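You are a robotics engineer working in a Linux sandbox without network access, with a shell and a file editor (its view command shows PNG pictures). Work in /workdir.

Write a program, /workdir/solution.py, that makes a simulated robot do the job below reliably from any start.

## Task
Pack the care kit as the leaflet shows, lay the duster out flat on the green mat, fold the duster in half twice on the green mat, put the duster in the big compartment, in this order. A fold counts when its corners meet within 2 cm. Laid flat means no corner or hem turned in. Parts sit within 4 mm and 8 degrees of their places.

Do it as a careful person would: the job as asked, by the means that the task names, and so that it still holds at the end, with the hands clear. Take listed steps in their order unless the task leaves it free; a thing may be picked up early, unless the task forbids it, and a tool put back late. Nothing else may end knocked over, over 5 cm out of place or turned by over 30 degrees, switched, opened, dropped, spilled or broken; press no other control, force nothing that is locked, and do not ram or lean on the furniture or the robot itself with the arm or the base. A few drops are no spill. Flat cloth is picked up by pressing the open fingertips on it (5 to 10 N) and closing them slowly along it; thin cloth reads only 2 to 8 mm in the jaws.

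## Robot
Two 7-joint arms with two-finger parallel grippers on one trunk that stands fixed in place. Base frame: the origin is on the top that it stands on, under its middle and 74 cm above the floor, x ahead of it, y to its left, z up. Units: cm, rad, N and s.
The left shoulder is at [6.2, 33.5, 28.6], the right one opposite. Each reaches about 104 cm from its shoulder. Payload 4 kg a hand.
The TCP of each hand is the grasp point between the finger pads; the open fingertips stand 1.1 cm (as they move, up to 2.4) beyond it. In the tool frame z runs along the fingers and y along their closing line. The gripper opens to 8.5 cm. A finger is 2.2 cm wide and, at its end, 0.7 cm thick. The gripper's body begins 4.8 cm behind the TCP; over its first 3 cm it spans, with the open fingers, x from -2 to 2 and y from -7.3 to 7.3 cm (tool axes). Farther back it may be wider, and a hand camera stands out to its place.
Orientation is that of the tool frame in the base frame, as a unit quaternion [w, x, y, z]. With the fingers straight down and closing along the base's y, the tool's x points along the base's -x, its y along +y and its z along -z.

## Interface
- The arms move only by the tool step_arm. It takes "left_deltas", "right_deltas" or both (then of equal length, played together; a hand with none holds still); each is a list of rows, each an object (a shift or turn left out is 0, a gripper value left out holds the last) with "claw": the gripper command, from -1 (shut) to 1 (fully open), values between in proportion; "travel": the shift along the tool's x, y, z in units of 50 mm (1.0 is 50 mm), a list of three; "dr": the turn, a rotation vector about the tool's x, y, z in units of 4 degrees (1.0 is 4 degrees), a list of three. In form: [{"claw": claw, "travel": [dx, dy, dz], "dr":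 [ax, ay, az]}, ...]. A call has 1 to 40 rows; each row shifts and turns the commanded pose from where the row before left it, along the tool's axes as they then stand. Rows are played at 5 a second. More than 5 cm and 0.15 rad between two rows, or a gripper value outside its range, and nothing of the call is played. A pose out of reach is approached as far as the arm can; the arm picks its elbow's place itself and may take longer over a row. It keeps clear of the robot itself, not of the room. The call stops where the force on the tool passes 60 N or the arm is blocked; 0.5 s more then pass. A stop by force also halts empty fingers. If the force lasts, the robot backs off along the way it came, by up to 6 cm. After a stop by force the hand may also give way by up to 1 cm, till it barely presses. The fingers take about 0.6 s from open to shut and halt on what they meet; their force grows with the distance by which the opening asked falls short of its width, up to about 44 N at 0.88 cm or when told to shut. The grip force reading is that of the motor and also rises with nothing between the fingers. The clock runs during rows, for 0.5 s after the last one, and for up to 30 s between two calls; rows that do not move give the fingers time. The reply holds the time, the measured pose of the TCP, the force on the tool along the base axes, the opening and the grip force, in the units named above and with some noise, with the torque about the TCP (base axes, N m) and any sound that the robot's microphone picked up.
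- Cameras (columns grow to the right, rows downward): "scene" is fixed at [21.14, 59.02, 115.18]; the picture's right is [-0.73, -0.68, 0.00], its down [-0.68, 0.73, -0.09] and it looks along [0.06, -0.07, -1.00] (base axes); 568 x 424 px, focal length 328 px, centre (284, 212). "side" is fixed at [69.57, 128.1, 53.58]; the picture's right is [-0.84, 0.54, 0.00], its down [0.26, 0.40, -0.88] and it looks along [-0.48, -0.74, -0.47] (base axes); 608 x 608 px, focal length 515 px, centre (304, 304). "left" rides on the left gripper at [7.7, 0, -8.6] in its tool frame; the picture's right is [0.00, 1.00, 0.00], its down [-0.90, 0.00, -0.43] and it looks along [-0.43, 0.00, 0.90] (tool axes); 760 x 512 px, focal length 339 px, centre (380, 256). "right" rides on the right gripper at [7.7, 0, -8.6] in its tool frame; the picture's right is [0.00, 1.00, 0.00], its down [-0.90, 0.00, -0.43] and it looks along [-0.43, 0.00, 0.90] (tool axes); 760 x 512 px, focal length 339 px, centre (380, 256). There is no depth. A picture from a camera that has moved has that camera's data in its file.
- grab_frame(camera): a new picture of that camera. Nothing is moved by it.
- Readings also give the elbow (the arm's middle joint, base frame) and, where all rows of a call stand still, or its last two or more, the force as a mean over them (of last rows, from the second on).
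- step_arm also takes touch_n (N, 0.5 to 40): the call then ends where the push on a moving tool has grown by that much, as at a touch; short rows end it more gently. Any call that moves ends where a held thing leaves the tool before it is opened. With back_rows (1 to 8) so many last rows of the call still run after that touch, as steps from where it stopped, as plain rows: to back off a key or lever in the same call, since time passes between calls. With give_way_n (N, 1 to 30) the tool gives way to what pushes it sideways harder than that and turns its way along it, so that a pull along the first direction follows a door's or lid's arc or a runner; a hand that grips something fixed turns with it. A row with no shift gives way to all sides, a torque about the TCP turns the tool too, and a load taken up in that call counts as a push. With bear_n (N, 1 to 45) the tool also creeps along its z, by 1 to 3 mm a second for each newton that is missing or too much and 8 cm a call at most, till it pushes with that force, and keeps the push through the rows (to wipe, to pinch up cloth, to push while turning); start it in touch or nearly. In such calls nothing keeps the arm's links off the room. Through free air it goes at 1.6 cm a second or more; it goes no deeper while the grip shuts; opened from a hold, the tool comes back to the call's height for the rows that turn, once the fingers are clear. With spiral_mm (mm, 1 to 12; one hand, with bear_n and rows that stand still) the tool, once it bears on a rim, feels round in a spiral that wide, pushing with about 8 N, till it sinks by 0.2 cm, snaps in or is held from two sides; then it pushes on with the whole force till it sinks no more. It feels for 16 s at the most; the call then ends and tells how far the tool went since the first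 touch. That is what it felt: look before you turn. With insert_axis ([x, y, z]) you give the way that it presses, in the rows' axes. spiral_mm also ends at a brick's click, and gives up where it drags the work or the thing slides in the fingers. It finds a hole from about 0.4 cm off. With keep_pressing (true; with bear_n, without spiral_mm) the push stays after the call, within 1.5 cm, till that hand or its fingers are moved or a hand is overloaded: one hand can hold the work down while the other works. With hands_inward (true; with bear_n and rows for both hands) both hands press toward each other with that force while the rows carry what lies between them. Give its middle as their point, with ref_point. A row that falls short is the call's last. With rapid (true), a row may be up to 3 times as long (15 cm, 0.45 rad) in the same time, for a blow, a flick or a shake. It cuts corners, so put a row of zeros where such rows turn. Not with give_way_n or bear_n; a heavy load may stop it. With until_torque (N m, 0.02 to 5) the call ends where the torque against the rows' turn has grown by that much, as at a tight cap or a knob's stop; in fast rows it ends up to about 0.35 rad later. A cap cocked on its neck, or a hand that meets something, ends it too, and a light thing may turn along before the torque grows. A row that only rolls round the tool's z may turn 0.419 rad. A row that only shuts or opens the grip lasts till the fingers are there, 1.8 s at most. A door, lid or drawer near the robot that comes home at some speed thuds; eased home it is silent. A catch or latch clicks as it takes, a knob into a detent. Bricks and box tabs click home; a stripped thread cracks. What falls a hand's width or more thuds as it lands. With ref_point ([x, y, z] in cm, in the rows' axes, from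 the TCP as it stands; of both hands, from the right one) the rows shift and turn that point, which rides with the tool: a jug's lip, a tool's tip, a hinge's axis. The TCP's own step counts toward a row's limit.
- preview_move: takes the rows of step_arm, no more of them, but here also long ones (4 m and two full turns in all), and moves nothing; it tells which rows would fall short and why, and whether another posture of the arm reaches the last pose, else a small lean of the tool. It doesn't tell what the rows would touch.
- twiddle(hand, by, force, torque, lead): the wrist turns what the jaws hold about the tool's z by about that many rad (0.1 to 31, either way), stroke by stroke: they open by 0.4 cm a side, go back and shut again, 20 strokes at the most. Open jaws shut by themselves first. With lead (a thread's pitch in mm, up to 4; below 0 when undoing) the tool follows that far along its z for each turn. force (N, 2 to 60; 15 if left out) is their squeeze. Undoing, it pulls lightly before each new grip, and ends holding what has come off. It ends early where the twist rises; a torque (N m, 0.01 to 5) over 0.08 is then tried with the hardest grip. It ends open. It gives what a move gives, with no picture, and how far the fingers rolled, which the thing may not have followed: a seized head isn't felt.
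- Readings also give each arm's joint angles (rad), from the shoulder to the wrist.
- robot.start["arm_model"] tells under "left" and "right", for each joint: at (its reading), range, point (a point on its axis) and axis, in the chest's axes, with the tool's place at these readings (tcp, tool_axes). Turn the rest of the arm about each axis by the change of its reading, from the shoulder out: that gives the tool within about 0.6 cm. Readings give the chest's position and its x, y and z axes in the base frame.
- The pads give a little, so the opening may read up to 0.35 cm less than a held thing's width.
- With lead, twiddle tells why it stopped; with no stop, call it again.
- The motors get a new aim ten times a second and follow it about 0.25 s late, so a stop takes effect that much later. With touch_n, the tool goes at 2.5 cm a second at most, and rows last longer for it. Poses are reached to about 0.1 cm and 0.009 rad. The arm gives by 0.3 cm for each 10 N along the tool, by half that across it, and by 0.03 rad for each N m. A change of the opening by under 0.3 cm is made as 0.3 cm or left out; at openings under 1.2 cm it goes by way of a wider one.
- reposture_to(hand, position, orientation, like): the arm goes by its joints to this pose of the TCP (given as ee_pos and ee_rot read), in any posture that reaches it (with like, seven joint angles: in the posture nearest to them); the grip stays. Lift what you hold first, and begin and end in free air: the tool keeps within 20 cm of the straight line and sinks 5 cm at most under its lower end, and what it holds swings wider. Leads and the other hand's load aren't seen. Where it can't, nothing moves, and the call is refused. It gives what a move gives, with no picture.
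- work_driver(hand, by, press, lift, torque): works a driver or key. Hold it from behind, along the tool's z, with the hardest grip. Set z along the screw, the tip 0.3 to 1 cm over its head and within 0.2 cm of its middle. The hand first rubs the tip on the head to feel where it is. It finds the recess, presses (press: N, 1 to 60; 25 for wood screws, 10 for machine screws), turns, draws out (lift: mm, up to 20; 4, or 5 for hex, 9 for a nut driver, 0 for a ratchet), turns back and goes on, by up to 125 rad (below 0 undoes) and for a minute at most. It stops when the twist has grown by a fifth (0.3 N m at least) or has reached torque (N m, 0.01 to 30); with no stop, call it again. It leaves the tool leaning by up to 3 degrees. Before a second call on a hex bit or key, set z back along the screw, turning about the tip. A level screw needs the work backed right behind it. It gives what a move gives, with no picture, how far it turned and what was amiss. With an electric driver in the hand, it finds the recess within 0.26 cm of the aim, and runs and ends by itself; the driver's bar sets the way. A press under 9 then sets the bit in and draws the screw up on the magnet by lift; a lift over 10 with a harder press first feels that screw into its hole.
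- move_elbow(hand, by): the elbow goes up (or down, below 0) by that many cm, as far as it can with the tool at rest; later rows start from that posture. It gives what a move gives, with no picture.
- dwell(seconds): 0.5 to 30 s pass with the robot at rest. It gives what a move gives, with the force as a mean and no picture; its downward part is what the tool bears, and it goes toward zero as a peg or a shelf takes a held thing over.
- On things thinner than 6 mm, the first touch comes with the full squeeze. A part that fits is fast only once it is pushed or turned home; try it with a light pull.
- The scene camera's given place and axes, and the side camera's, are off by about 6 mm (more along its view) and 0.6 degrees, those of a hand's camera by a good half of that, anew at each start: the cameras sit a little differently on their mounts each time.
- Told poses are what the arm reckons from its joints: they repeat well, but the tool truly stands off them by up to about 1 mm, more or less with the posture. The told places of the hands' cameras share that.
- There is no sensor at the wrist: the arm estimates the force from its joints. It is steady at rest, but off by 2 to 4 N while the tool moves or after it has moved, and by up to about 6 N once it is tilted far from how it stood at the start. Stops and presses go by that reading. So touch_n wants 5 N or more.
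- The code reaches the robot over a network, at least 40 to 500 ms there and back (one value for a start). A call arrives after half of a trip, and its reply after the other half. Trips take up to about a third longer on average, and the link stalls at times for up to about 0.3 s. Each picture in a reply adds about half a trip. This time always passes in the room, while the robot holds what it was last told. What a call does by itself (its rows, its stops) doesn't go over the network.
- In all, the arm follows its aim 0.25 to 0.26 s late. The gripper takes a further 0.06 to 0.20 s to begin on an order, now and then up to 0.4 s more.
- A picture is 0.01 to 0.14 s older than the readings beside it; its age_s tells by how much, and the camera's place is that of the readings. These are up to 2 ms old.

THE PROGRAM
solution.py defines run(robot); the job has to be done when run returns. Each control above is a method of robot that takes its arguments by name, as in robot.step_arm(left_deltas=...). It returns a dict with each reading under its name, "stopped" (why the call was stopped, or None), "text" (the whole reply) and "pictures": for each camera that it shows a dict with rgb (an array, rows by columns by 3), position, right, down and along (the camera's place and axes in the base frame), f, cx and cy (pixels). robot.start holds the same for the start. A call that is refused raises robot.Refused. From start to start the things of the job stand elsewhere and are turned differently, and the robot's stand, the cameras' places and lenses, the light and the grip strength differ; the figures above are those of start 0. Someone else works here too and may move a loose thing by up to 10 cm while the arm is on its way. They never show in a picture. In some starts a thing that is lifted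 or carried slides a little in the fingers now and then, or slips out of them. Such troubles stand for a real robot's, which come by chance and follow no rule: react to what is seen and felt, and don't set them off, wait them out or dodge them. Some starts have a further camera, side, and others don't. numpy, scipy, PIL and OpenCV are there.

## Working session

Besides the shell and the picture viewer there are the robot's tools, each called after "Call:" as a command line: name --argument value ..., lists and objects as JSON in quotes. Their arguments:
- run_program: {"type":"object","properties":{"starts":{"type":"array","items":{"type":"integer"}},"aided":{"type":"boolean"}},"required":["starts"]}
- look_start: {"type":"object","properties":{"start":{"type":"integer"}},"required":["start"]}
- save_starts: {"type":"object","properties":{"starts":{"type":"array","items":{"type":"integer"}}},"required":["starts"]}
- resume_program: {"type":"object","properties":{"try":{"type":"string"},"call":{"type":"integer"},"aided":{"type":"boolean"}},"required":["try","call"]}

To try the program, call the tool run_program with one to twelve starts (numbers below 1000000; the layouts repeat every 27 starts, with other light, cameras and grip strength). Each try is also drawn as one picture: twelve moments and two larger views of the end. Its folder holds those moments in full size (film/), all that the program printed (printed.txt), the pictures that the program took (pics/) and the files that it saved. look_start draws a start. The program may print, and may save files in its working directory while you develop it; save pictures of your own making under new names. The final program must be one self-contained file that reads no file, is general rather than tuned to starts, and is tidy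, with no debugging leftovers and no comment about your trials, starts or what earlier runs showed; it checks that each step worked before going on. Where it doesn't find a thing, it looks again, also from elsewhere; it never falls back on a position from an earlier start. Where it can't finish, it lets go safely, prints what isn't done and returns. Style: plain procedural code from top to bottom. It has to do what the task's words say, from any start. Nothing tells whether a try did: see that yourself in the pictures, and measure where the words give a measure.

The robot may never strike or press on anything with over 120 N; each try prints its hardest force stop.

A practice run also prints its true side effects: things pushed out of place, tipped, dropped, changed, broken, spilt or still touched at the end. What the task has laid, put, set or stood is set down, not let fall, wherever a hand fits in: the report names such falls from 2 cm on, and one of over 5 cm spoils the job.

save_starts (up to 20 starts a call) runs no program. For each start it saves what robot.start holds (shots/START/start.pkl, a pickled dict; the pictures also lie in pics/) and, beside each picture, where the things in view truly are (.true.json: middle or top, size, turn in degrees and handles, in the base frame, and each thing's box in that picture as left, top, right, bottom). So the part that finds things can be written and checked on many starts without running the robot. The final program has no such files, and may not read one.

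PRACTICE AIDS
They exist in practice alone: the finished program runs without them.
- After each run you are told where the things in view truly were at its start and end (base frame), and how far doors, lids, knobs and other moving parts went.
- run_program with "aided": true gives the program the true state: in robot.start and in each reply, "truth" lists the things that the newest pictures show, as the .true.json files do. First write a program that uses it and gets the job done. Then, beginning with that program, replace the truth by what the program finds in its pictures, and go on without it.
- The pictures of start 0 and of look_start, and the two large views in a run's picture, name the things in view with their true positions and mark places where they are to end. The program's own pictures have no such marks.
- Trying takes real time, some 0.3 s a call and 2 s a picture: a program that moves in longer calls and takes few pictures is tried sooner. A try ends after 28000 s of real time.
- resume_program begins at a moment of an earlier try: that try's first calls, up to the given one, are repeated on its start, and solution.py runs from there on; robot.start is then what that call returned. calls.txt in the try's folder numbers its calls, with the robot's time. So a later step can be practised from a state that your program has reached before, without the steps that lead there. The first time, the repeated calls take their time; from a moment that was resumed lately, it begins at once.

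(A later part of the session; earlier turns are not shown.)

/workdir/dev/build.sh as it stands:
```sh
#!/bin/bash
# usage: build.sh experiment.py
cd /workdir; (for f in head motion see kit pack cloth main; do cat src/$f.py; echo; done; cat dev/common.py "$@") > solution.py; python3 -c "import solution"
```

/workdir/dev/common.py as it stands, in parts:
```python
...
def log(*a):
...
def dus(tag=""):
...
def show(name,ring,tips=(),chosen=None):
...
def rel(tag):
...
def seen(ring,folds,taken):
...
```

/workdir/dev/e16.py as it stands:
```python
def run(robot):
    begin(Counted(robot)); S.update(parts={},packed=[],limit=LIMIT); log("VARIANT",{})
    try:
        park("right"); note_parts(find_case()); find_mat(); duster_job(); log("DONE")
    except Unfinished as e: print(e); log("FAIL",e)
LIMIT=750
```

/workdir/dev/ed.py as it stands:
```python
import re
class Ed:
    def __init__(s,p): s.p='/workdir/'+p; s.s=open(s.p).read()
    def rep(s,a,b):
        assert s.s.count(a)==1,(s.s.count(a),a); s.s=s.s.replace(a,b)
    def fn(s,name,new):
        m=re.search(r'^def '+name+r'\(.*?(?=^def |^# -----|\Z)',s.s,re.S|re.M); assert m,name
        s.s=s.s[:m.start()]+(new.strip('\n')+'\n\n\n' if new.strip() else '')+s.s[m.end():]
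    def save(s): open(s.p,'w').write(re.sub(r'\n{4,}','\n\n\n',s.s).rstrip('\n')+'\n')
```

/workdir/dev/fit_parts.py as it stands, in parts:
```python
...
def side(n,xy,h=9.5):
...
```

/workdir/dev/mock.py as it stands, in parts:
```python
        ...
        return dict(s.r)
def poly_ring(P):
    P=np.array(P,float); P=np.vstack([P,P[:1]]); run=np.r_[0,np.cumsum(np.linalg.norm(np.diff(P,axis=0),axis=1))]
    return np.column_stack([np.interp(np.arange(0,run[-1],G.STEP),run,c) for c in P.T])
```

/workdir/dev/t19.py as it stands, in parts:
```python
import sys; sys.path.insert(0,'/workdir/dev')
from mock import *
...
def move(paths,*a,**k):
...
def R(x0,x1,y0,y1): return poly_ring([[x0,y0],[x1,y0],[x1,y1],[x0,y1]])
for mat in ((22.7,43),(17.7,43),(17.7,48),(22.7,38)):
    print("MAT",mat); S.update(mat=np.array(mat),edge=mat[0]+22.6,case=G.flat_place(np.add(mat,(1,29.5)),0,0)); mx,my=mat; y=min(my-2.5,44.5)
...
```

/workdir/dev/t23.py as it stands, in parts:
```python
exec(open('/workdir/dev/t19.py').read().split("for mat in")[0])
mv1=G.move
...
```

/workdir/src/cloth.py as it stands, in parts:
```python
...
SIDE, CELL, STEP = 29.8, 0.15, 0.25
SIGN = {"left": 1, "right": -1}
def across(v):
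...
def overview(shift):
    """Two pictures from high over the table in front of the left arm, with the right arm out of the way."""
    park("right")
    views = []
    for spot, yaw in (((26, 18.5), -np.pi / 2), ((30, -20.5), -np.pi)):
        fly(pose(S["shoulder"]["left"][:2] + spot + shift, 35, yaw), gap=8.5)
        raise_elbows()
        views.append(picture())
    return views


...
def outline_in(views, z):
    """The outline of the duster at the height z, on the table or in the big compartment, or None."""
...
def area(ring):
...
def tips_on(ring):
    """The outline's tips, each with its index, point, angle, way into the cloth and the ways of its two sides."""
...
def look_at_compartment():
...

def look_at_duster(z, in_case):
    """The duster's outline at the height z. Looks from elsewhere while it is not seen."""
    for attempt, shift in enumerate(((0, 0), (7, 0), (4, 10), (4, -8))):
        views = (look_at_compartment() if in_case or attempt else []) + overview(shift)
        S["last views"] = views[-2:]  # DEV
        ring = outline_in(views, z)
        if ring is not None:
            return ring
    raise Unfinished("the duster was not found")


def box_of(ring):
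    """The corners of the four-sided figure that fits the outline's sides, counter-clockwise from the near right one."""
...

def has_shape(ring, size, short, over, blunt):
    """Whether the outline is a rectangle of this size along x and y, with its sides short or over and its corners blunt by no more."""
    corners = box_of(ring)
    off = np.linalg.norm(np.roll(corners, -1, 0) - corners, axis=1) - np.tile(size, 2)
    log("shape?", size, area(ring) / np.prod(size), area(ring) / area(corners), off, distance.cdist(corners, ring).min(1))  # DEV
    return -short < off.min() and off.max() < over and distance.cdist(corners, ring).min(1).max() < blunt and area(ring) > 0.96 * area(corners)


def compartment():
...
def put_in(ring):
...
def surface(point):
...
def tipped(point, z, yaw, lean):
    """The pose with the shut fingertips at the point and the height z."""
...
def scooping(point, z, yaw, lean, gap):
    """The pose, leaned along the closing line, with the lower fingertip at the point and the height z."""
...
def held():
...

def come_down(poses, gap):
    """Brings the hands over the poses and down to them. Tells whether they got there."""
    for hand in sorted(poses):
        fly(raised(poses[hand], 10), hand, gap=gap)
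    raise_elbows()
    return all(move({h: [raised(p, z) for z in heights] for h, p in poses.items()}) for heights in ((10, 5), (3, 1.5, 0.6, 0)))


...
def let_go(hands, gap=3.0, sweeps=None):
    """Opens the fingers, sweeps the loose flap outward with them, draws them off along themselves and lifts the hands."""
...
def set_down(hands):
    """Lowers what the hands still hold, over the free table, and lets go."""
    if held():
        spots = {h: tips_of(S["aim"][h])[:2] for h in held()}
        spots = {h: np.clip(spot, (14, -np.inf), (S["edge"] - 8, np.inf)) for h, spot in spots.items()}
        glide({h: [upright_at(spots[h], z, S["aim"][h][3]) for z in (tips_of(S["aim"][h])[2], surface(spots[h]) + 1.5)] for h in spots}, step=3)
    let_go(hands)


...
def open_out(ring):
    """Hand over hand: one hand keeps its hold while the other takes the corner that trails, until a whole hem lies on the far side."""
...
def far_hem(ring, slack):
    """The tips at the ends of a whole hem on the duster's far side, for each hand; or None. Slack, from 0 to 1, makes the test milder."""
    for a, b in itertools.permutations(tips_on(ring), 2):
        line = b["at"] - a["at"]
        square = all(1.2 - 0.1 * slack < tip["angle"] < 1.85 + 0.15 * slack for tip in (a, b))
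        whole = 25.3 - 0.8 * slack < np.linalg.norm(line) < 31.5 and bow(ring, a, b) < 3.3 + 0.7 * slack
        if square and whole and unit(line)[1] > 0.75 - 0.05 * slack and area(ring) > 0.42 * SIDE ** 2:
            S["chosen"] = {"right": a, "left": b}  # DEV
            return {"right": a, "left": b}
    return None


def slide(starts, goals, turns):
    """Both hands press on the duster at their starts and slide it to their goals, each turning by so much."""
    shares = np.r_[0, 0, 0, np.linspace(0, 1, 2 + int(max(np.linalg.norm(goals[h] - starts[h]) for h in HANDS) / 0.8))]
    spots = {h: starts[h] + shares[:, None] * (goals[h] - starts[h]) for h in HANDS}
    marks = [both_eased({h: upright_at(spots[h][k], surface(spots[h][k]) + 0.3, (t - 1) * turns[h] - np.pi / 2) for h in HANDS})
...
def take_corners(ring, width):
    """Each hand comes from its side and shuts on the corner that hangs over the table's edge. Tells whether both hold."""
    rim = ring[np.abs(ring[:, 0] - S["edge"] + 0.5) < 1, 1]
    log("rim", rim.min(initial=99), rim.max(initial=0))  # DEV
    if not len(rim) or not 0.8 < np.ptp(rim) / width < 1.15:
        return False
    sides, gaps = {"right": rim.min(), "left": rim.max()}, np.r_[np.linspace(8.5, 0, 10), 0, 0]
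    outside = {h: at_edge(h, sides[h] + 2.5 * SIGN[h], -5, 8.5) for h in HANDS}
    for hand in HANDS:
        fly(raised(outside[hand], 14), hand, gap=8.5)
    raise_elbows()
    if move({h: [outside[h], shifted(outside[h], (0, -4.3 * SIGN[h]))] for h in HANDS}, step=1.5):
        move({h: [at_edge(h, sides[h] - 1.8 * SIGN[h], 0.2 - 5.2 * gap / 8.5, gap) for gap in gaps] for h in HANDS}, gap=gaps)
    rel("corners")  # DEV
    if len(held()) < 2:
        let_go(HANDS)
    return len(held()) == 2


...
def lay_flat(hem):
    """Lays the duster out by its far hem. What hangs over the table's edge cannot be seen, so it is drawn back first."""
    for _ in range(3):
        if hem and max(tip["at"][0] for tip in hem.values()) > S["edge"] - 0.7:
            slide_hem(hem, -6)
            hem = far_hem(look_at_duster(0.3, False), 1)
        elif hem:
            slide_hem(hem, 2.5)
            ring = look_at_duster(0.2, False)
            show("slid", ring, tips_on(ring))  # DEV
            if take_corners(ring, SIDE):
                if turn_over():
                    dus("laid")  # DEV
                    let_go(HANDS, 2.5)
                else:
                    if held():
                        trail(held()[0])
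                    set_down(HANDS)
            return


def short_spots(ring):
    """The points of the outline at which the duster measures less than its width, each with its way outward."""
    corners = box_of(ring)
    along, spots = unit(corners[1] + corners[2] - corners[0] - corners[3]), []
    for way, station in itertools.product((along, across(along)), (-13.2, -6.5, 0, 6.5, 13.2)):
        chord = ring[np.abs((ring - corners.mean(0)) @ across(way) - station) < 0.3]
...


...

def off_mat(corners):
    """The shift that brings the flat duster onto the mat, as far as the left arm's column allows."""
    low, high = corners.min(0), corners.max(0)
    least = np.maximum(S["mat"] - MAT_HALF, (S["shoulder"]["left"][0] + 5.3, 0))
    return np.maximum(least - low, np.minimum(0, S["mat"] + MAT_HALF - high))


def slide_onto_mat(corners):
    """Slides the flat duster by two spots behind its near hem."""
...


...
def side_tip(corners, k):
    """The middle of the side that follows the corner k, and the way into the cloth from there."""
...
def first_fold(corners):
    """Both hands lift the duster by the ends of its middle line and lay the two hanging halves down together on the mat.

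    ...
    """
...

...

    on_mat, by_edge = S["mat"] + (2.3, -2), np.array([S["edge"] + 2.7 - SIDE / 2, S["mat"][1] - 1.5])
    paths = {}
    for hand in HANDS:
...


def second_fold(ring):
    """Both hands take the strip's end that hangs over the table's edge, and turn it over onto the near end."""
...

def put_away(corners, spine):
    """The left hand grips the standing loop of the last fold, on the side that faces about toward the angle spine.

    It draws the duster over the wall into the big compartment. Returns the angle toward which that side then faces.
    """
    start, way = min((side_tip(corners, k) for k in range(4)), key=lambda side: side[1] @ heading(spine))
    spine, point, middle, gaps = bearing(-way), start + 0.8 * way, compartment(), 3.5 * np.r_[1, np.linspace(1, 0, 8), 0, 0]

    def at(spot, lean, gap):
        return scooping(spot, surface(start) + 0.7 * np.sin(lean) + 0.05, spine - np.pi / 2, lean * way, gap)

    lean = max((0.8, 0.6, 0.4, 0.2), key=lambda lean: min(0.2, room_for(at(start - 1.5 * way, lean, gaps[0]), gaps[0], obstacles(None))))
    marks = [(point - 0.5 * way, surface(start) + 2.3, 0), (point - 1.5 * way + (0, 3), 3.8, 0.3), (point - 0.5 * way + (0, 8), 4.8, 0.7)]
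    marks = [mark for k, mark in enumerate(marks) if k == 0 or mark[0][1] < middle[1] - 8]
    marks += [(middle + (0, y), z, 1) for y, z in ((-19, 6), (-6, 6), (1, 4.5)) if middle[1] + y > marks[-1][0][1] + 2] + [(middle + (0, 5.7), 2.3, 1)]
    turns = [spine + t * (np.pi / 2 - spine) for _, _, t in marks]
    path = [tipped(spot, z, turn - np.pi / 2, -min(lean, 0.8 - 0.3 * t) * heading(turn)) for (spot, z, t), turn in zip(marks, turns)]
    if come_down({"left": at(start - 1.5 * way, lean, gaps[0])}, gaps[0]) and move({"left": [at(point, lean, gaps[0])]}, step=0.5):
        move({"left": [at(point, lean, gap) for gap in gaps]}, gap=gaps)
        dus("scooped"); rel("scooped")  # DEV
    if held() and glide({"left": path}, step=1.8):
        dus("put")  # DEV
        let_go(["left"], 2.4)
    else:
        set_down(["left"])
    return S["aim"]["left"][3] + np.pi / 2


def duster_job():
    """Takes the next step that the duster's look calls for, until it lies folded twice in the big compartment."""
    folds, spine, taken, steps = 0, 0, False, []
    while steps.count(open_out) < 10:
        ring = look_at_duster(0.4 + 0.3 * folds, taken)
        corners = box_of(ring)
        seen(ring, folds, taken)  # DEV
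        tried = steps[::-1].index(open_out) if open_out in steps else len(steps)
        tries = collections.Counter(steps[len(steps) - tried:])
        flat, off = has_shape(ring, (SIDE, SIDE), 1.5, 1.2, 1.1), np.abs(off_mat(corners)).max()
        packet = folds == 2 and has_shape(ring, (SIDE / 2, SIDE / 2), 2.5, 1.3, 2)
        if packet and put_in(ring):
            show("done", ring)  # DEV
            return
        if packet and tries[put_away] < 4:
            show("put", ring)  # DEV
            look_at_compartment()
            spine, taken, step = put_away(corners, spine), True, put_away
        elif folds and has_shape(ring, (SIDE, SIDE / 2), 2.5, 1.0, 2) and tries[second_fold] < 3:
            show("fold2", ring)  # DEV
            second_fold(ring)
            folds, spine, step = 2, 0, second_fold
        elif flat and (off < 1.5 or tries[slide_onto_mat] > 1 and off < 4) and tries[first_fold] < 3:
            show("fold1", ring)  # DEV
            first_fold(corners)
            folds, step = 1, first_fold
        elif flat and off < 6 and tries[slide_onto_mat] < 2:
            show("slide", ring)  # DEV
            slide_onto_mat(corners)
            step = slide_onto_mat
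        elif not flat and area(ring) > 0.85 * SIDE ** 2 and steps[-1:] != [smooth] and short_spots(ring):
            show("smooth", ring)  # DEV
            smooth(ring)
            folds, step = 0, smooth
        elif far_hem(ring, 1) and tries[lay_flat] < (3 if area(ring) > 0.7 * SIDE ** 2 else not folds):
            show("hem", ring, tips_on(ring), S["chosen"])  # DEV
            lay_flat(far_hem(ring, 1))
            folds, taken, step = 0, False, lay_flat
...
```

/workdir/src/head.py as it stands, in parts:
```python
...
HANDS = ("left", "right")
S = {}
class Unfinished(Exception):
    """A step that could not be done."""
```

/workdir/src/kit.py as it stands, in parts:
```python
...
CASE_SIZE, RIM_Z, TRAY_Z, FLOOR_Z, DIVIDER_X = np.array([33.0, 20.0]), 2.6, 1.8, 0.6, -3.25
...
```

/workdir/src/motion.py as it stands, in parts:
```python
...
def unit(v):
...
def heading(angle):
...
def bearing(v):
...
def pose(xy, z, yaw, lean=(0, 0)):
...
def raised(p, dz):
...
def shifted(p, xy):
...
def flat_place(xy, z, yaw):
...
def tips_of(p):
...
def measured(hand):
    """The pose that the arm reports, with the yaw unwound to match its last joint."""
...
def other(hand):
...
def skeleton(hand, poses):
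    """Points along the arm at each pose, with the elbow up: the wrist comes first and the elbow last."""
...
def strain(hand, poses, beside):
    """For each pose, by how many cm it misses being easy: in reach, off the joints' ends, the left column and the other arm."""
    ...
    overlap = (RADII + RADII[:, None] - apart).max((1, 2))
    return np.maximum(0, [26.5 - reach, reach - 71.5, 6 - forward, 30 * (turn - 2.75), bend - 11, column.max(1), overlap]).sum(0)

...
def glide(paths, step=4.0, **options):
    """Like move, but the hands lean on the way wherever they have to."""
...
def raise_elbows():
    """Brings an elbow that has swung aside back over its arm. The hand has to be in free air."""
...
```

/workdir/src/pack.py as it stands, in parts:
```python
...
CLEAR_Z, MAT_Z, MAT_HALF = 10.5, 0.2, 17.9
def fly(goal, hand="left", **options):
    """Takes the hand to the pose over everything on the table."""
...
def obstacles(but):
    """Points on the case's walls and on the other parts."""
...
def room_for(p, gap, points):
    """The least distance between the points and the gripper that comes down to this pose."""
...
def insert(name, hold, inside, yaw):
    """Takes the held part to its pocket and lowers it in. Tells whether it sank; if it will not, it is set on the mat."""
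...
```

```bash
cd /workdir && cp src/cloth.py dev/cloth_v6.py && cat > /tmp/ed1.py <<'E'
import sys; sys.path.insert(0,'/workdir/dev')
from ed import Ed
e=Ed('src/cloth.py')
e.fn('park','''
def retreat(goal, hand, **options):
    """Flies to a pose in free air. An arm that falls short on the way is drawn outward and tries again."""
    for x, y, z in ((6, 0, 6), (3, 8, 2), (8, -2, 8), (0, 10, 0)):
        arrived = fly(goal, hand, **options)
        raise_elbows()
        if arrived:
            return
        move({hand: [raised(shifted(S["aim"][hand], (x, SIGN[hand] * y)), z)]})
    raise Unfinished(f"the {hand} arm is stuck")


def park(hand):
    retreat(pose((32, -18), 22, -np.pi / 2) if hand == "right" else pose((28, 72), 28, -2.2), hand)
''')
e.rep('''        fly(pose(S["shoulder"]["left"][:2] + spot + shift, 35, yaw), gap=8.5)
        raise_elbows()
''','''        retreat(pose(S["shoulder"]["left"][:2] + spot + shift, 35, yaw), "left", gap=8.5)
''')
e.fn('look_at_duster','''
def look_at_duster(z):
    """The duster's outline at the height z over what it lies on. Looks from elsewhere while it is not seen."""
    for shift in ((0, 0), (7, 0), (4, 10), (4, -8)):
        views = overview(shift)
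        S["last views"] = views  # DEV
        ring = outline_in(views, z)
        if ring is None or ring[:, 1].min() > S["case"][1, 3] - CASE_SIZE[1] / 2 - 1:
            ring = outline_in(look_at_compartment(), z + FLOOR_Z - MAT_Z)
        if ring is not None:
            return ring
    raise Unfinished("the duster was not found")
''')
e.fn('has_shape','''
def has_shape(ring, size, short, over, blunt):
    """Whether the outline is a rectangle of this size along x and y, with its sides short or over and its corners blunt by no more."""
    corners = box_of(ring)
    off = np.linalg.norm(np.roll(corners, -1, 0) - corners, axis=1) - np.tile(size, 2)
    log("shape?", size, area(ring) / np.prod(size), area(ring) / area(corners), off, distance.cdist(corners, ring).min(1))  # DEV
    return np.all([-off < short, off < over, distance.cdist(corners, ring).min(1) < blunt]) and area(ring) > 0.96 * area(corners)
''')
e.fn('come_down','''
def come_over(poses, height, gap):
    """Brings the hands to this height over the poses. Tells whether they got there."""
    for hand in sorted(poses):
        fly(raised(poses[hand], height), hand, gap=gap)
    raise_elbows()
    return all(np.linalg.norm(tips_of(S["aim"][h]) - tips_of(raised(p, height))) < 3 for h, p in poses.items())


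def come_down(poses, gap):
    """Brings the hands over the poses and down to them. Tells whether they got there."""
    legs = (10, 5), (3, 1.5, 0.6, 0)
    return come_over(poses, 10, gap) and all(move({h: [raised(p, z) for z in leg] for h, p in poses.items()}) for leg in legs)
''')
e.rep('''(14, -np.inf), (S["edge"] - 8, np.inf))''','''(14, 0), (S["edge"] - 8, S["mat"][1] + 12))''')
e.rep('''            return {"right": a, "left": b}
    return None
''','''            return {"right": a, "left": b}
    corners = box_of(ring)
    line = corners[2] - corners[1]
    if area(ring) > 0.65 * SIDE ** 2 and abs(np.linalg.norm(line) - SIDE) < 1.5 and distance.cdist(corners[1:3], ring).min(1).max() < 2.5:
        S["chosen"] = {}  # DEV
        return {h: dict(at=corners[k], way=unit(across(line) - SIGN[h] * line)) for h, k in (("right", 1), ("left", 2))}
    return None
''')
e.rep('''    for hand in HANDS:
        fly(raised(outside[hand], 14), hand, gap=8.5)
    raise_elbows()
    if move({h: [outside[h], shifted(outside[h], (0, -4.3 * SIGN[h]))] for h in HANDS}, step=1.5):''',
'''    if come_over(outside, 14, 8.5) and move({h: [outside[h], shifted(outside[h], (0, -4.3 * SIGN[h]))] for h in HANDS}, step=1.5):''')
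e.rep('look_at_duster(0.3, False)','look_at_duster(0.3)'); e.rep('look_at_duster(0.2, False)','look_at_duster(0.2)')
e.fn('short_spots',''); e.fn('smooth',''); e.fn('slide_onto_mat','')
e.fn('off_mat','''
def off_mat(corners):
    """By how much the flat duster is off the mat, beyond what the left arm's column forces."""
    farthest = np.maximum(S["mat"] + MAT_HALF, (S["shoulder"]["left"][0] + 5.3 + SIDE, 0))
    return np.max([S["mat"] - MAT_HALF - corners, corners - farthest])
''')
e.rep('''np.array([S["edge"] + 2.7 - SIDE / 2, S["mat"][1] - 1.5])''','''np.array([max(S["edge"] + 2.7, 45) - SIDE / 2, S["mat"][1] - 1.5])''')
e.fn('put_away','''
def put_away(corners, spine):
    """The left hand grips all layers at the last fold, on the side that faces about toward the angle spine.

    The upper finger comes straight down on them, so that they stay in line, while the lower one sweeps along the mat.
    The hand then draws the duster over the wall into the big compartment. Returns the angle toward which that side then faces.
    """
    start, way = min((side_tip(corners, k) for k in range(4)), key=lambda side: side[1] @ heading(spine))
    spine, point, middle, lean = bearing(-way), start + 2.2 * way, compartment(), 0.5
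    gaps = 4.4 * np.r_[1, np.linspace(1, 0, 10), 0, 0]
    closing = [scooping(point - gap * np.cos(lean) * way, surface(start) + z, spine - np.pi / 2, lean * way, gap)
               for gap, z in zip(np.maximum(gaps, 0.8), np.interp(gaps, (0, 2), (0.69, 0.39)))]
    marks = [(point - 0.5 * way, surface(start) + 2.3, 0), (point - 1.5 * way + (0, 3), 3.8, 0.3), (point - 0.5 * way + (0, 8), 4.8, 0.7)]
    marks = [mark for k, mark in enumerate(marks) if k == 0 or mark[0][1] < middle[1] - 8]
    marks += [(middle + (0, y), z, 1) for y, z in ((-19, 6), (-6, 6), (1, 4.5)) if middle[1] + y > marks[-1][0][1] + 2] + [(middle + (0, 6), 2.3, 1)]
    turns = [spine + t * (np.pi / 2 - spine) for _, _, t in marks]
    path = [tipped(spot, z, turn - np.pi / 2, -lean * heading(turn)) for (spot, z, _), turn in zip(marks, turns)]
    if room_for(closing[0], gaps[0], obstacles(None)) < 0.1:
        return spine
    if come_down({"left": closing[0]}, gaps[0]):
        move({"left": closing}, gap=gaps)
        dus("scooped"); rel("scooped")  # DEV
    if held() and glide({"left": path}, step=1.8):
        dus("put")  # DEV
        let_go(["left"], 2.4)
    else:
        set_down(["left"])
    return S["aim"]["left"][3] + np.pi / 2
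''')
e.fn('duster_job','''
def duster_job():
    """Takes the next step that the duster's look calls for, until it lies folded twice in the big compartment."""
    folds, spine, steps = 0, 0, []
    while steps.count(open_out) < 10:
        ring = look_at_duster(0.4 + 0.3 * folds)
        corners = box_of(ring)
        seen(ring, folds, False)  # DEV
        tries = collections.Counter(itertools.takewhile(lambda step: step is not open_out, steps[::-1]))
        flat = has_shape(ring, (SIDE, SIDE), 1.5, 1.2, min(0.9 + 0.2 * steps.count(lay_flat), 1.5)) and off_mat(corners) < 2.5
        strip = folds > 0 and has_shape(ring, (SIDE, SIDE / 2), (5, 1.5, 5, 1.5), (1, 0.9, 1, 0.7), (1.1, 2, 2, 1.1))
        packet = folds == 2 and has_shape(ring, (SIDE / 2, SIDE / 2), 1.4, 1.1, 1.05)
        if packet and put_in(ring):
            show("done", ring)  # DEV
            return
        if packet and tries[put_away] < 4:
            show("put", ring)  # DEV
            look_at_compartment()
            spine, step = put_away(corners, spine), put_away
        elif strip and tries[second_fold] < 3:
            show("fold2", ring)  # DEV
            second_fold(ring)
            folds, spine, step = 2, 0, second_fold
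        elif flat and tries[first_fold] < 3:
            show("fold1", ring)  # DEV
            first_fold(corners)
            folds, step = 1, first_fold
        elif far_hem(ring, 1) and tries[lay_flat] < (5 if area(ring) > 0.65 * SIDE ** 2 else not folds):
            show("hem", ring, tips_on(ring), S["chosen"])  # DEV
            lay_flat(far_hem(ring, 1))
            folds, step = 0, lay_flat
        else:
            open_out(ring)
            folds, step = 0, open_out
        steps.append(step)
    raise Unfinished("the duster is not folded twice and in the big compartment")
''')
e.save()
E
python3 /tmp/ed1.py && sed -i 's/LIMIT=750/LIMIT=1000/' dev/e16.py && dev/build.sh dev/e16.py && cat > dev/t24.py <<'E'
exec(open('/workdir/dev/t19.py').read().split("for mat in")[0])
mv1=G.move
def move1(paths,*a,**k):
    if len(paths)==1:
        h=list(paths)[0]; P=np.array(paths[h]); st=G.strain(h,P,S['aim'][G.other(h)]).max()
        if st>0.5: print('  single',h,'strain',round(st,1),P[-1].round(2))
    elif len(paths['left'])>38:
        P=np.array(paths['left']); w=G.skeleton('left',P)[:,0]-S['shoulder']['left']
        print(np.c_[P[:,:3],P[:,4:],np.linalg.norm(w,axis=1),G.bearing(w.T)][-22::2].round(2))
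    return mv1(paths,*a,**k)
G.move=move1
np.set_printoptions(suppress=True,linewidth=200)
for mat in ((22.7,43),(17.7,43),(17.7,48),(22.7,38)):
    print("MAT",mat); S.update(parts={},mat=np.array(mat),edge=mat[0]+22.6,case=G.flat_place(np.add(mat,(1,29.5)),0,0)); mx,my=mat; y=min(my-2.5,43.5)
    G.park('right'); G.first_fold(G.box_of(R(11.4,41.2,y-15,y+15))); G.park('right'); G.fly(G.pose((36,13),35,-np.pi)); print(' fold2')
    n=max(S['edge']+2.7,45)-29.8
    G.second_fold(R(n,S['edge']+2,my-16.4,my-1.5)); G.park('right'); print(' put')
    print(G.put_away(G.box_of(R(n,n+15,my-16.4,my-1.5)),0))
    print(G.far_hem(poly_ring([[12,25],[40,25],[42,27],[42,53],[40,55],[12,55]]),1))
E
python3 dev/t24.py
```

```text
MAT (22.7, 43)Traceback (most recent call last):
  File "/workdir/dev/t24.py", line 15, in <module>
    G.park('right'); G.first_fold(G.box_of(R(11.4,41.2,y-15,y+15))); G.park('right'); G.fly(G.pose((36,13),35,-np.pi)); print(' fold2')
    ~~~~~~^^^^^^^^^
  File "/workdir/solution.py", line 959, in park
    retreat(pose((32, -18), 22, -np.pi / 2) if hand == "right" else pose((28, 72), 28, -2.2), hand)
    ~~~~~~~^^^^^^^^^^^^^^^^^^^^^^^^^^^^^^^^^^^^^^^^^^^^^^^^^^^^^^^^^^^^^^^^^^^^^^^^^^^^^^^^^^^^^^^^
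  File "/workdir/solution.py", line 951, in retreat
    raise_elbows()
    ~~~~~~~~~~~~^^
  File "/workdir/solution.py", line 279, in raise_elbows
    S["reply"] = S["robot"].reposture_to(hand=hand, position=S["reply"][hand + "_ee_pos"], orientation=S["reply"][hand + "_ee_rot"],
                 ^^^^^^^^^^^^^^^^^^^^^^^
  File "/workdir/solution.py", line 1571, in __getattr__
    f=getattr(s.r,n)
AttributeError: 'Mock' object has no attribute 'reposture_to'
```

```bash
cd /workdir && python3 - <<'E'
s=open('dev/mock.py').read()
s=s.replace("def poly_ring","    def reposture_to(s,hand,**k):\n        s.r[hand+'_elbow']=G.skeleton(hand,G.measured(hand)[None])[0,-1].tolist(); return dict(s.r)\ndef poly_ring")
open('dev/mock.py','w').write(s)
E
python3 dev/t24.py
```

```text
MAT (22.7, 43)
  n 2 strain 0.0 maxlean {'left': np.float64(0.0), 'right': np.float64(0.0)} end {'left': [26.3, 54.1, 7.47, -4.71, 0.0, 0.0], 'right': [26.3, 26.9, 7.47, -1.57, 0.0, 0.0]}
  n 4 strain 0.0 maxlean {'left': np.float64(0.0), 'right': np.float64(0.0)} end {'left': [26.3, 54.1, 2.47, -4.71, 0.0, 0.0], 'right': [26.3, 26.9, 2.47, -1.57, 0.0, 0.0]}
  n 10 strain 0.0 maxlean {'left': np.float64(0.0), 'right': np.float64(0.0)} end {'left': [26.3, 54.1, 2.57, -4.71, 0.0, 0.0], 'right': [26.3, 26.9, 2.57, -1.57, 0.0, 0.0]}
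  n 1 strain 0.0 maxlean {'left': np.float64(0.0), 'right': np.float64(0.0)} end {'left': [26.3, 54.1, 5.05, -4.71, 0.0, 0.0], 'right': [26.3, 26.9, 5.05, -1.57, 0.0, 0.0]}
  n 19 strain 0.0 maxlean {'left': np.float64(0.6), 'right': np.float64(0.47)} end {'left': [38.73, 54.6, 3.24, -4.71, -0.6, 0.0], 'right': [38.4, 27.02, 3.39, -1.57, -0.44, 0.17]}
[[17.94 53.74 17.72 -0.08 -0.12 34.73  1.04]
 [17.55 52.45 17.71 -0.1  -0.16 34.45  1.03]
 [17.63 50.7  17.69 -0.12 -0.19 34.08  0.99]
 [18.3  48.57 17.67 -0.17 -0.19 33.69  0.89]
 [19.47 46.13 17.65 -0.21 -0.19 33.36  0.76]
 [20.04 43.71 15.67 -0.23 -0.09 30.37  0.57]
 [20.12 40.66 12.7  -0.27  0.07 26.85  0.24]
 [20.21 36.99 10.76 -0.31  0.24 26.11 -0.14]
 [20.11 34.03  8.85 -0.27  0.43 26.1  -0.49]
 [19.87 31.62  6.76 -0.17  0.58 26.45 -0.77]
 [19.62 28.99  4.37 -0.05  0.61 26.6  -0.96]]
  n 39 strain 0.4 maxlean {'left': np.float64(0.62), 'right': np.float64(0.6)} end {'left': [19.5, 27.75, 3.22, -3.14, -0.0, 0.61], 'right': [46.7, 27.77, 3.24, 0.0, 0.0, 0.6]}
  n 1 strain 0.0 maxlean {'left': np.float64(0.61), 'right': np.float64(0.6)} end {'left': [19.5, 25.75, 3.22, -3.14, -0.0, 0.61], 'right': [46.7, 25.77, 3.24, 0.0, 0.0, 0.6]}
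  n 5 strain 0.0 maxlean {'left': np.float64(0.61), 'right': np.float64(0.6)} end {'left': [19.51, 23.45, 12.5, -3.14, -0.0, 0.61], 'right': [46.7, 23.51, 12.54, 0.0, 0.0, 0.6]}
 fold2
  n 2 strain 0.0 maxlean {'left': np.float64(1.05), 'right': np.float64(1.05)} end {'left': [46.71, 38.56, -0.78, -0.25, -0.26, -1.02], 'right': [46.71, 29.54, -0.78, -2.89, -0.26, 1.02]}
  n 12 strain 0.0 maxlean {'left': np.float64(1.05), 'right': np.float64(1.05)} end {'left': [47.51, 41.69, 1.38, -0.25, -0.26, -1.02], 'right': [47.51, 26.41, 1.38, -2.89, -0.26, 1.02]}
  n 23 strain 0.0 maxlean {'left': np.float64(1.05), 'right': np.float64(1.05)} end {'left': [19.2, 41.75, 3.17, -2.92, 0.0, -1.05], 'right': [19.2, 26.35, 3.17, -0.22, 0.0, 1.05]}
  n 5 strain 0.0 maxlean {'left': np.float64(1.05), 'right': np.float64(1.05)} end {'left': [19.2, 45.22, 11.16, -2.92, 0.0, -1.05], 'right': [19.2, 22.88, 11.16, -0.22, 0.0, 1.05]}
 put
1.5707963267948966
{'right': {'at': array([41.999992, 25.      ], dtype=float32), 'way': array([-0.70710642,  0.70710714])}, 'left': {'at': array([42.000008, 55.      ], dtype=float32), 'way': array([-0.70710714, -0.70710642])}}
MAT (17.7, 43)
  n 2 strain 0.0 maxlean {'left': np.float64(0.0), 'right': np.float64(0.0)} end {'left': [26.3, 54.1, 7.47, -4.71, 0.0, 0.0], 'right': [26.3, 26.9, 7.47, -1.57, 0.0, 0.0]}
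  n 4 strain 0.0 maxlean {'left': np.float64(0.0), 'right': np.float64(0.0)} end {'left': [26.3, 54.1, 2.47, -4.71, 0.0, 0.0], 'right': [26.3, 26.9, 2.47, -1.57, 0.0, 0.0]}
  n 10 strain 0.0 maxlean {'left': np.float64(0.0), 'right': np.float64(0.0)} end {'left': [26.3, 54.1, 2.57, -4.71, 0.0, 0.0], 'right': [26.3, 26.9, 2.57, -1.57, 0.0, 0.0]}
  n 1 strain 0.0 maxlean {'left': np.float64(0.0), 'right': np.float64(0.0)} end {'left': [26.3, 54.1, 5.05, -4.71, 0.0, 0.0], 'right': [26.3, 26.9, 5.05, -1.57, 0.0, 0.0]}
  n 21 strain 0.1 maxlean {'left': np.float64(0.6), 'right': np.float64(0.54)} end {'left': [33.73, 54.6, 3.24, -4.71, -0.6, 0.0], 'right': [33.57, 27.16, 3.32, -1.57, -0.52, 0.11]}
[[13.4  53.47 17.7  -0.04 -0.21 34.24  1.26]
 [13.87 51.68 17.68 -0.12 -0.22 33.86  1.15]
 [14.08 49.98 17.65 -0.1  -0.27 33.35  1.16]
 [15.64 47.52 17.63 -0.2  -0.25 32.89  0.95]
 [17.08 45.05 17.61 -0.25 -0.24 32.46  0.8 ]
 [17.16 42.57 13.65 -0.29 -0.03 26.93  0.49]
 [17.42 38.97 11.64 -0.4   0.07 26.5   0.16]
 [17.51 35.31  9.72 -0.45  0.27 26.73 -0.23]
 [17.27 33.62  8.4  -0.35  0.47 25.84 -0.55]
 [16.98 31.57  6.71 -0.22  0.64 26.33 -0.85]
 [16.65 28.89  4.29 -0.07  0.67 26.47 -1.07]]
  n 40 strain 0.7 maxlean {'left': np.float64(0.69), 'right': np.float64(0.6)} end {'left': [16.54, 27.68, 3.17, -3.14, -0.02, 0.65], 'right': [43.7, 27.77, 3.24, 0.0, 0.0, 0.6]}
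  n 1 strain 0.0 maxlean {'left': np.float64(0.65), 'right': np.float64(0.6)} end {'left': [16.54, 25.68, 3.17, -3.14, -0.02, 0.65], 'right': [43.7, 25.77, 3.24, 0.0, 0.0, 0.6]}
  n 5 strain 0.0 maxlean {'left': np.float64(0.65), 'right': np.float64(0.6)} end {'left': [16.62, 23.26, 12.35, -3.14, -0.02, 0.65], 'right': [43.7, 23.51, 12.54, 0.0, 0.0, 0.6]}
 fold2
  n 2 strain 0.0 maxlean {'left': np.float64(1.05), 'right': np.float64(1.05)} end {'left': [41.71, 38.56, -0.78, -0.25, -0.26, -1.02], 'right': [41.71, 29.54, -0.78, -2.89, -0.26, 1.02]}
  n 12 strain 0.0 maxlean {'left': np.float64(1.05), 'right': np.float64(1.05)} end {'left': [42.51, 41.69, 1.38, -0.25, -0.26, -1.02], 'right': [42.51, 26.41, 1.38, -2.89, -0.26, 1.02]}
  n 23 strain 0.0 maxlean {'left': np.float64(1.05), 'right': np.float64(1.05)} end {'left': [18.2, 41.75, 3.17, -2.92, 0.0, -1.05], 'right': [18.2, 26.35, 3.17, -0.22, 0.0, 1.05]}
  n 5 strain 0.0 maxlean {'left': np.float64(1.05), 'right': np.float64(1.05)} end {'left': [18.2, 45.22, 11.16, -2.92, 0.0, -1.05], 'right': [18.2, 22.88, 11.16, -0.22, 0.0, 1.05]}
 put
1.5707963267948966
{'right': {'at': array([41.999992, 25.      ], dtype=float32), 'way': array([-0.70710642,  0.70710714])}, 'left': {'at': array([42.000008, 55.      ], dtype=float32), 'way': array([-0.70710714, -0.70710642])}}
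MAT (17.7, 48)
  n 2 strain 0.0 maxlean {'left': np.float64(0.0), 'right': np.float64(0.0)} end {'left': [26.3, 57.1, 7.47, -4.71, 0.0, 0.0], 'right': [26.3, 29.9, 7.47, -1.57, 0.0, 0.0]}
  n 4 strain 0.0 maxlean {'left': np.float64(0.0), 'right': np.float64(0.0)} end {'left': [26.3, 57.1, 2.47, -4.71, 0.0, 0.0], 'right': [26.3, 29.9, 2.47, -1.57, 0.0, 0.0]}
  n 10 strain 0.0 maxlean {'left': np.float64(0.0), 'right': np.float64(0.0)} end {'left': [26.3, 57.1, 2.57, -4.71, 0.0, 0.0], 'right': [26.3, 29.9, 2.57, -1.57, 0.0, 0.0]}
  n 1 strain 0.0 maxlean {'left': np.float64(0.0), 'right': np.float64(0.0)} end {'left': [26.3, 57.1, 5.05, -4.71, 0.0, 0.0], 'right': [26.3, 29.9, 5.05, -1.57, 0.0, 0.0]}
  n 21 strain 0.0 maxlean {'left': np.float64(0.6), 'right': np.float64(0.49)} end {'left': [33.73, 59.6, 3.24, -4.71, -0.6, 0.0], 'right': [33.4, 31.93, 3.38, -1.57, -0.44, 0.21]}
[[13.68 58.6  17.74 -0.03 -0.06 35.14  1.27]
 [13.55 57.31 17.74 -0.04 -0.1  35.    1.26]
 [13.83 55.6  17.72 -0.04 -0.15 34.78  1.24]
 [14.69 53.53 17.7  -0.07 -0.18 34.4   1.18]
 [16.14 51.15 17.68 -0.12 -0.2  33.99  1.06]
 [16.91 48.78 15.69 -0.18 -0.12 30.8   0.87]
 [17.1  45.82 12.7  -0.26 -0.01 27.09  0.61]
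 [17.37 42.31 10.74 -0.38  0.09 26.16  0.28]
 [17.58 38.83  8.2  -0.48  0.22 26.57 -0.02]
 [17.49 35.62  5.5  -0.45  0.44 26.64 -0.39]
 [17.18 33.63  3.88 -0.31  0.6  26.04 -0.69]]
  n 40 strain 0.5 maxlean {'left': np.float64(0.72), 'right': np.float64(0.66)} end {'left': [17.02, 32.64, 3.07, -3.14, -0.24, 0.68], 'right': [43.7, 32.77, 3.24, 0.0, 0.0, 0.6]}
  n 1 strain 0.0 maxlean {'left': np.float64(0.72), 'right': np.float64(0.6)} end {'left': [17.02, 30.64, 3.07, -3.14, -0.24, 0.68], 'right': [43.7, 30.77, 3.24, 0.0, 0.0, 0.6]}
  n 5 strain 0.0 maxlean {'left': np.float64(0.72), 'right': np.float64(0.6)} end {'left': [17.91, 28.16, 12.07, -3.14, -0.24, 0.68], 'right': [43.7, 28.51, 12.54, 0.0, 0.0, 0.6]}
 fold2
  n 2 strain 0.0 maxlean {'left': np.float64(1.05), 'right': np.float64(1.05)} end {'left': [41.71, 43.56, -0.78, -0.25, -0.26, -1.02], 'right': [41.71, 34.54, -0.78, -2.89, -0.26, 1.02]}
  n 12 strain 0.0 maxlean {'left': np.float64(1.05), 'right': np.float64(1.05)} end {'left': [42.51, 46.69, 1.38, -0.25, -0.26, -1.02], 'right': [42.51, 31.41, 1.38, -2.89, -0.26, 1.02]}
  n 23 strain 0.0 maxlean {'left': np.float64(1.05), 'right': np.float64(1.12)} end {'left': [18.2, 46.75, 3.17, -2.92, 0.0, -1.05], 'right': [18.35, 31.28, 3.03, -0.22, -0.08, 1.11]}
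  n 5 strain 0.0 maxlean {'left': np.float64(1.05), 'right': np.float64(1.12)} end {'left': [18.2, 50.22, 11.16, -2.92, 0.0, -1.05], 'right': [18.62, 27.69, 10.78, -0.22, -0.08, 1.11]}
 put
1.5707963267948966
{'right': {'at': array([41.999992, 25.      ], dtype=float32), 'way': array([-0.70710642,  0.70710714])}, 'left': {'at': array([42.000008, 55.      ], dtype=float32), 'way': array([-0.70710714, -0.70710642])}}
MAT (22.7, 38)
  n 2 strain 0.0 maxlean {'left': np.float64(0.08), 'right': np.float64(0.0)} end {'left': [26.3, 49.11, 7.55, -4.71, 0.0, -0.07], 'right': [26.3, 21.9, 7.47, -1.57, 0.0, 0.0]}
  n 4 strain 0.0 maxlean {'left': np.float64(0.08), 'right': np.float64(0.0)} end {'left': [26.3, 49.11, 2.55, -4.71, 0.0, -0.07], 'right': [26.3, 21.9, 2.47, -1.57, 0.0, 0.0]}
  n 10 strain 0.0 maxlean {'left': np.float64(0.08), 'right': np.float64(0.0)} end {'left': [26.3, 49.13, 2.64, -4.71, 0.0, -0.07], 'right': [26.3, 21.9, 2.57, -1.57, 0.0, 0.0]}
  n 1 strain 0.0 maxlean {'left': np.float64(0.08), 'right': np.float64(0.0)} end {'left': [26.3, 49.13, 5.13, -4.71, 0.0, -0.07], 'right': [26.3, 21.9, 5.05, -1.57, 0.0, 0.0]}
  n 19 strain 0.0 maxlean {'left': np.float64(0.6), 'right': np.float64(0.52)} end {'left': [38.73, 49.6, 3.24, -4.71, -0.6, 0.0], 'right': [38.56, 22.23, 3.34, -1.57, -0.52, 0.08]}
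[[18.12 48.92 17.67 -0.16 -0.2  33.75  0.91]
 [17.74 47.6  17.65 -0.18 -0.23 33.32  0.9 ]
 [17.78 45.86 17.63 -0.19 -0.26 32.84  0.87]
 [18.41 43.75 17.61 -0.23 -0.24 32.33  0.75]
 [19.62 41.22 17.6  -0.3  -0.2  32.25  0.56]
 [20.17 39.05 16.28 -0.29 -0.1  30.17  0.37]
 [20.13 37.26 13.65 -0.27  0.1  26.84  0.05]
 [20.15 33.63 11.72 -0.28  0.26 26.59 -0.31]
 [19.95 30.    9.8  -0.2   0.41 26.56 -0.65]
 [19.65 26.92  7.02 -0.07  0.49 26.58 -0.92]
 [19.51 24.11  4.45 -0.01  0.55 28.66 -1.07]]
  n 39 strain 0.9 maxlean {'left': np.float64(0.6), 'right': np.float64(0.6)} end {'left': [19.5, 22.77, 3.24, -3.14, 0.0, 0.6], 'right': [46.7, 22.77, 3.24, 0.0, 0.0, 0.6]}
  n 1 strain 0.0 maxlean {'left': np.float64(0.6), 'right': np.float64(0.6)} end {'left': [19.5, 20.77, 3.24, -3.14, 0.0, 0.6], 'right': [46.7, 20.77, 3.24, 0.0, 0.0, 0.6]}
  n 5 strain 0.0 maxlean {'left': np.float64(0.6), 'right': np.float64(0.6)} end {'left': [19.5, 18.51, 12.54, -3.14, 0.0, 0.6], 'right': [46.7, 18.51, 12.54, 0.0, 0.0, 0.6]}
 fold2
  n 2 strain 0.0 maxlean {'left': np.float64(1.05), 'right': np.float64(1.05)} end {'left': [46.71, 33.56, -0.78, -0.25, -0.26, -1.02], 'right': [46.71, 24.54, -0.78, -2.89, -0.26, 1.02]}
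  n 12 strain 0.0 maxlean {'left': np.float64(1.05), 'right': np.float64(1.05)} end {'left': [47.51, 36.69, 1.38, -0.25, -0.26, -1.02], 'right': [47.51, 21.41, 1.38, -2.89, -0.26, 1.02]}
  n 23 strain 0.0 maxlean {'left': np.float64(1.05), 'right': np.float64(1.05)} end {'left': [19.2, 36.75, 3.17, -2.92, 0.0, -1.05], 'right': [19.2, 21.35, 3.17, -0.22, 0.0, 1.05]}
  n 5 strain 0.0 maxlean {'left': np.float64(1.05), 'right': np.float64(1.05)} end {'left': [19.2, 40.22, 11.16, -2.92, 0.0, -1.05], 'right': [19.2, 17.88, 11.16, -0.22, 0.0, 1.05]}
 put
1.5707963267948966
{'right': {'at': array([41.999992, 25.      ], dtype=float32), 'way': array([-0.70710642,  0.70710714])}, 'left': {'at': array([42.000008, 55.      ], dtype=float32), 'way': array([-0.70710714, -0.70710642])}}
```

```bash
cd /workdir && sed -i 's/\[26.5 - reach, reach - 71.5/[27 - reach, reach - 71.5/' src/motion.py && echo "LIMIT=1300" > dev/full.py && dev/build.sh dev/full.py
```

```text
(no output)
```

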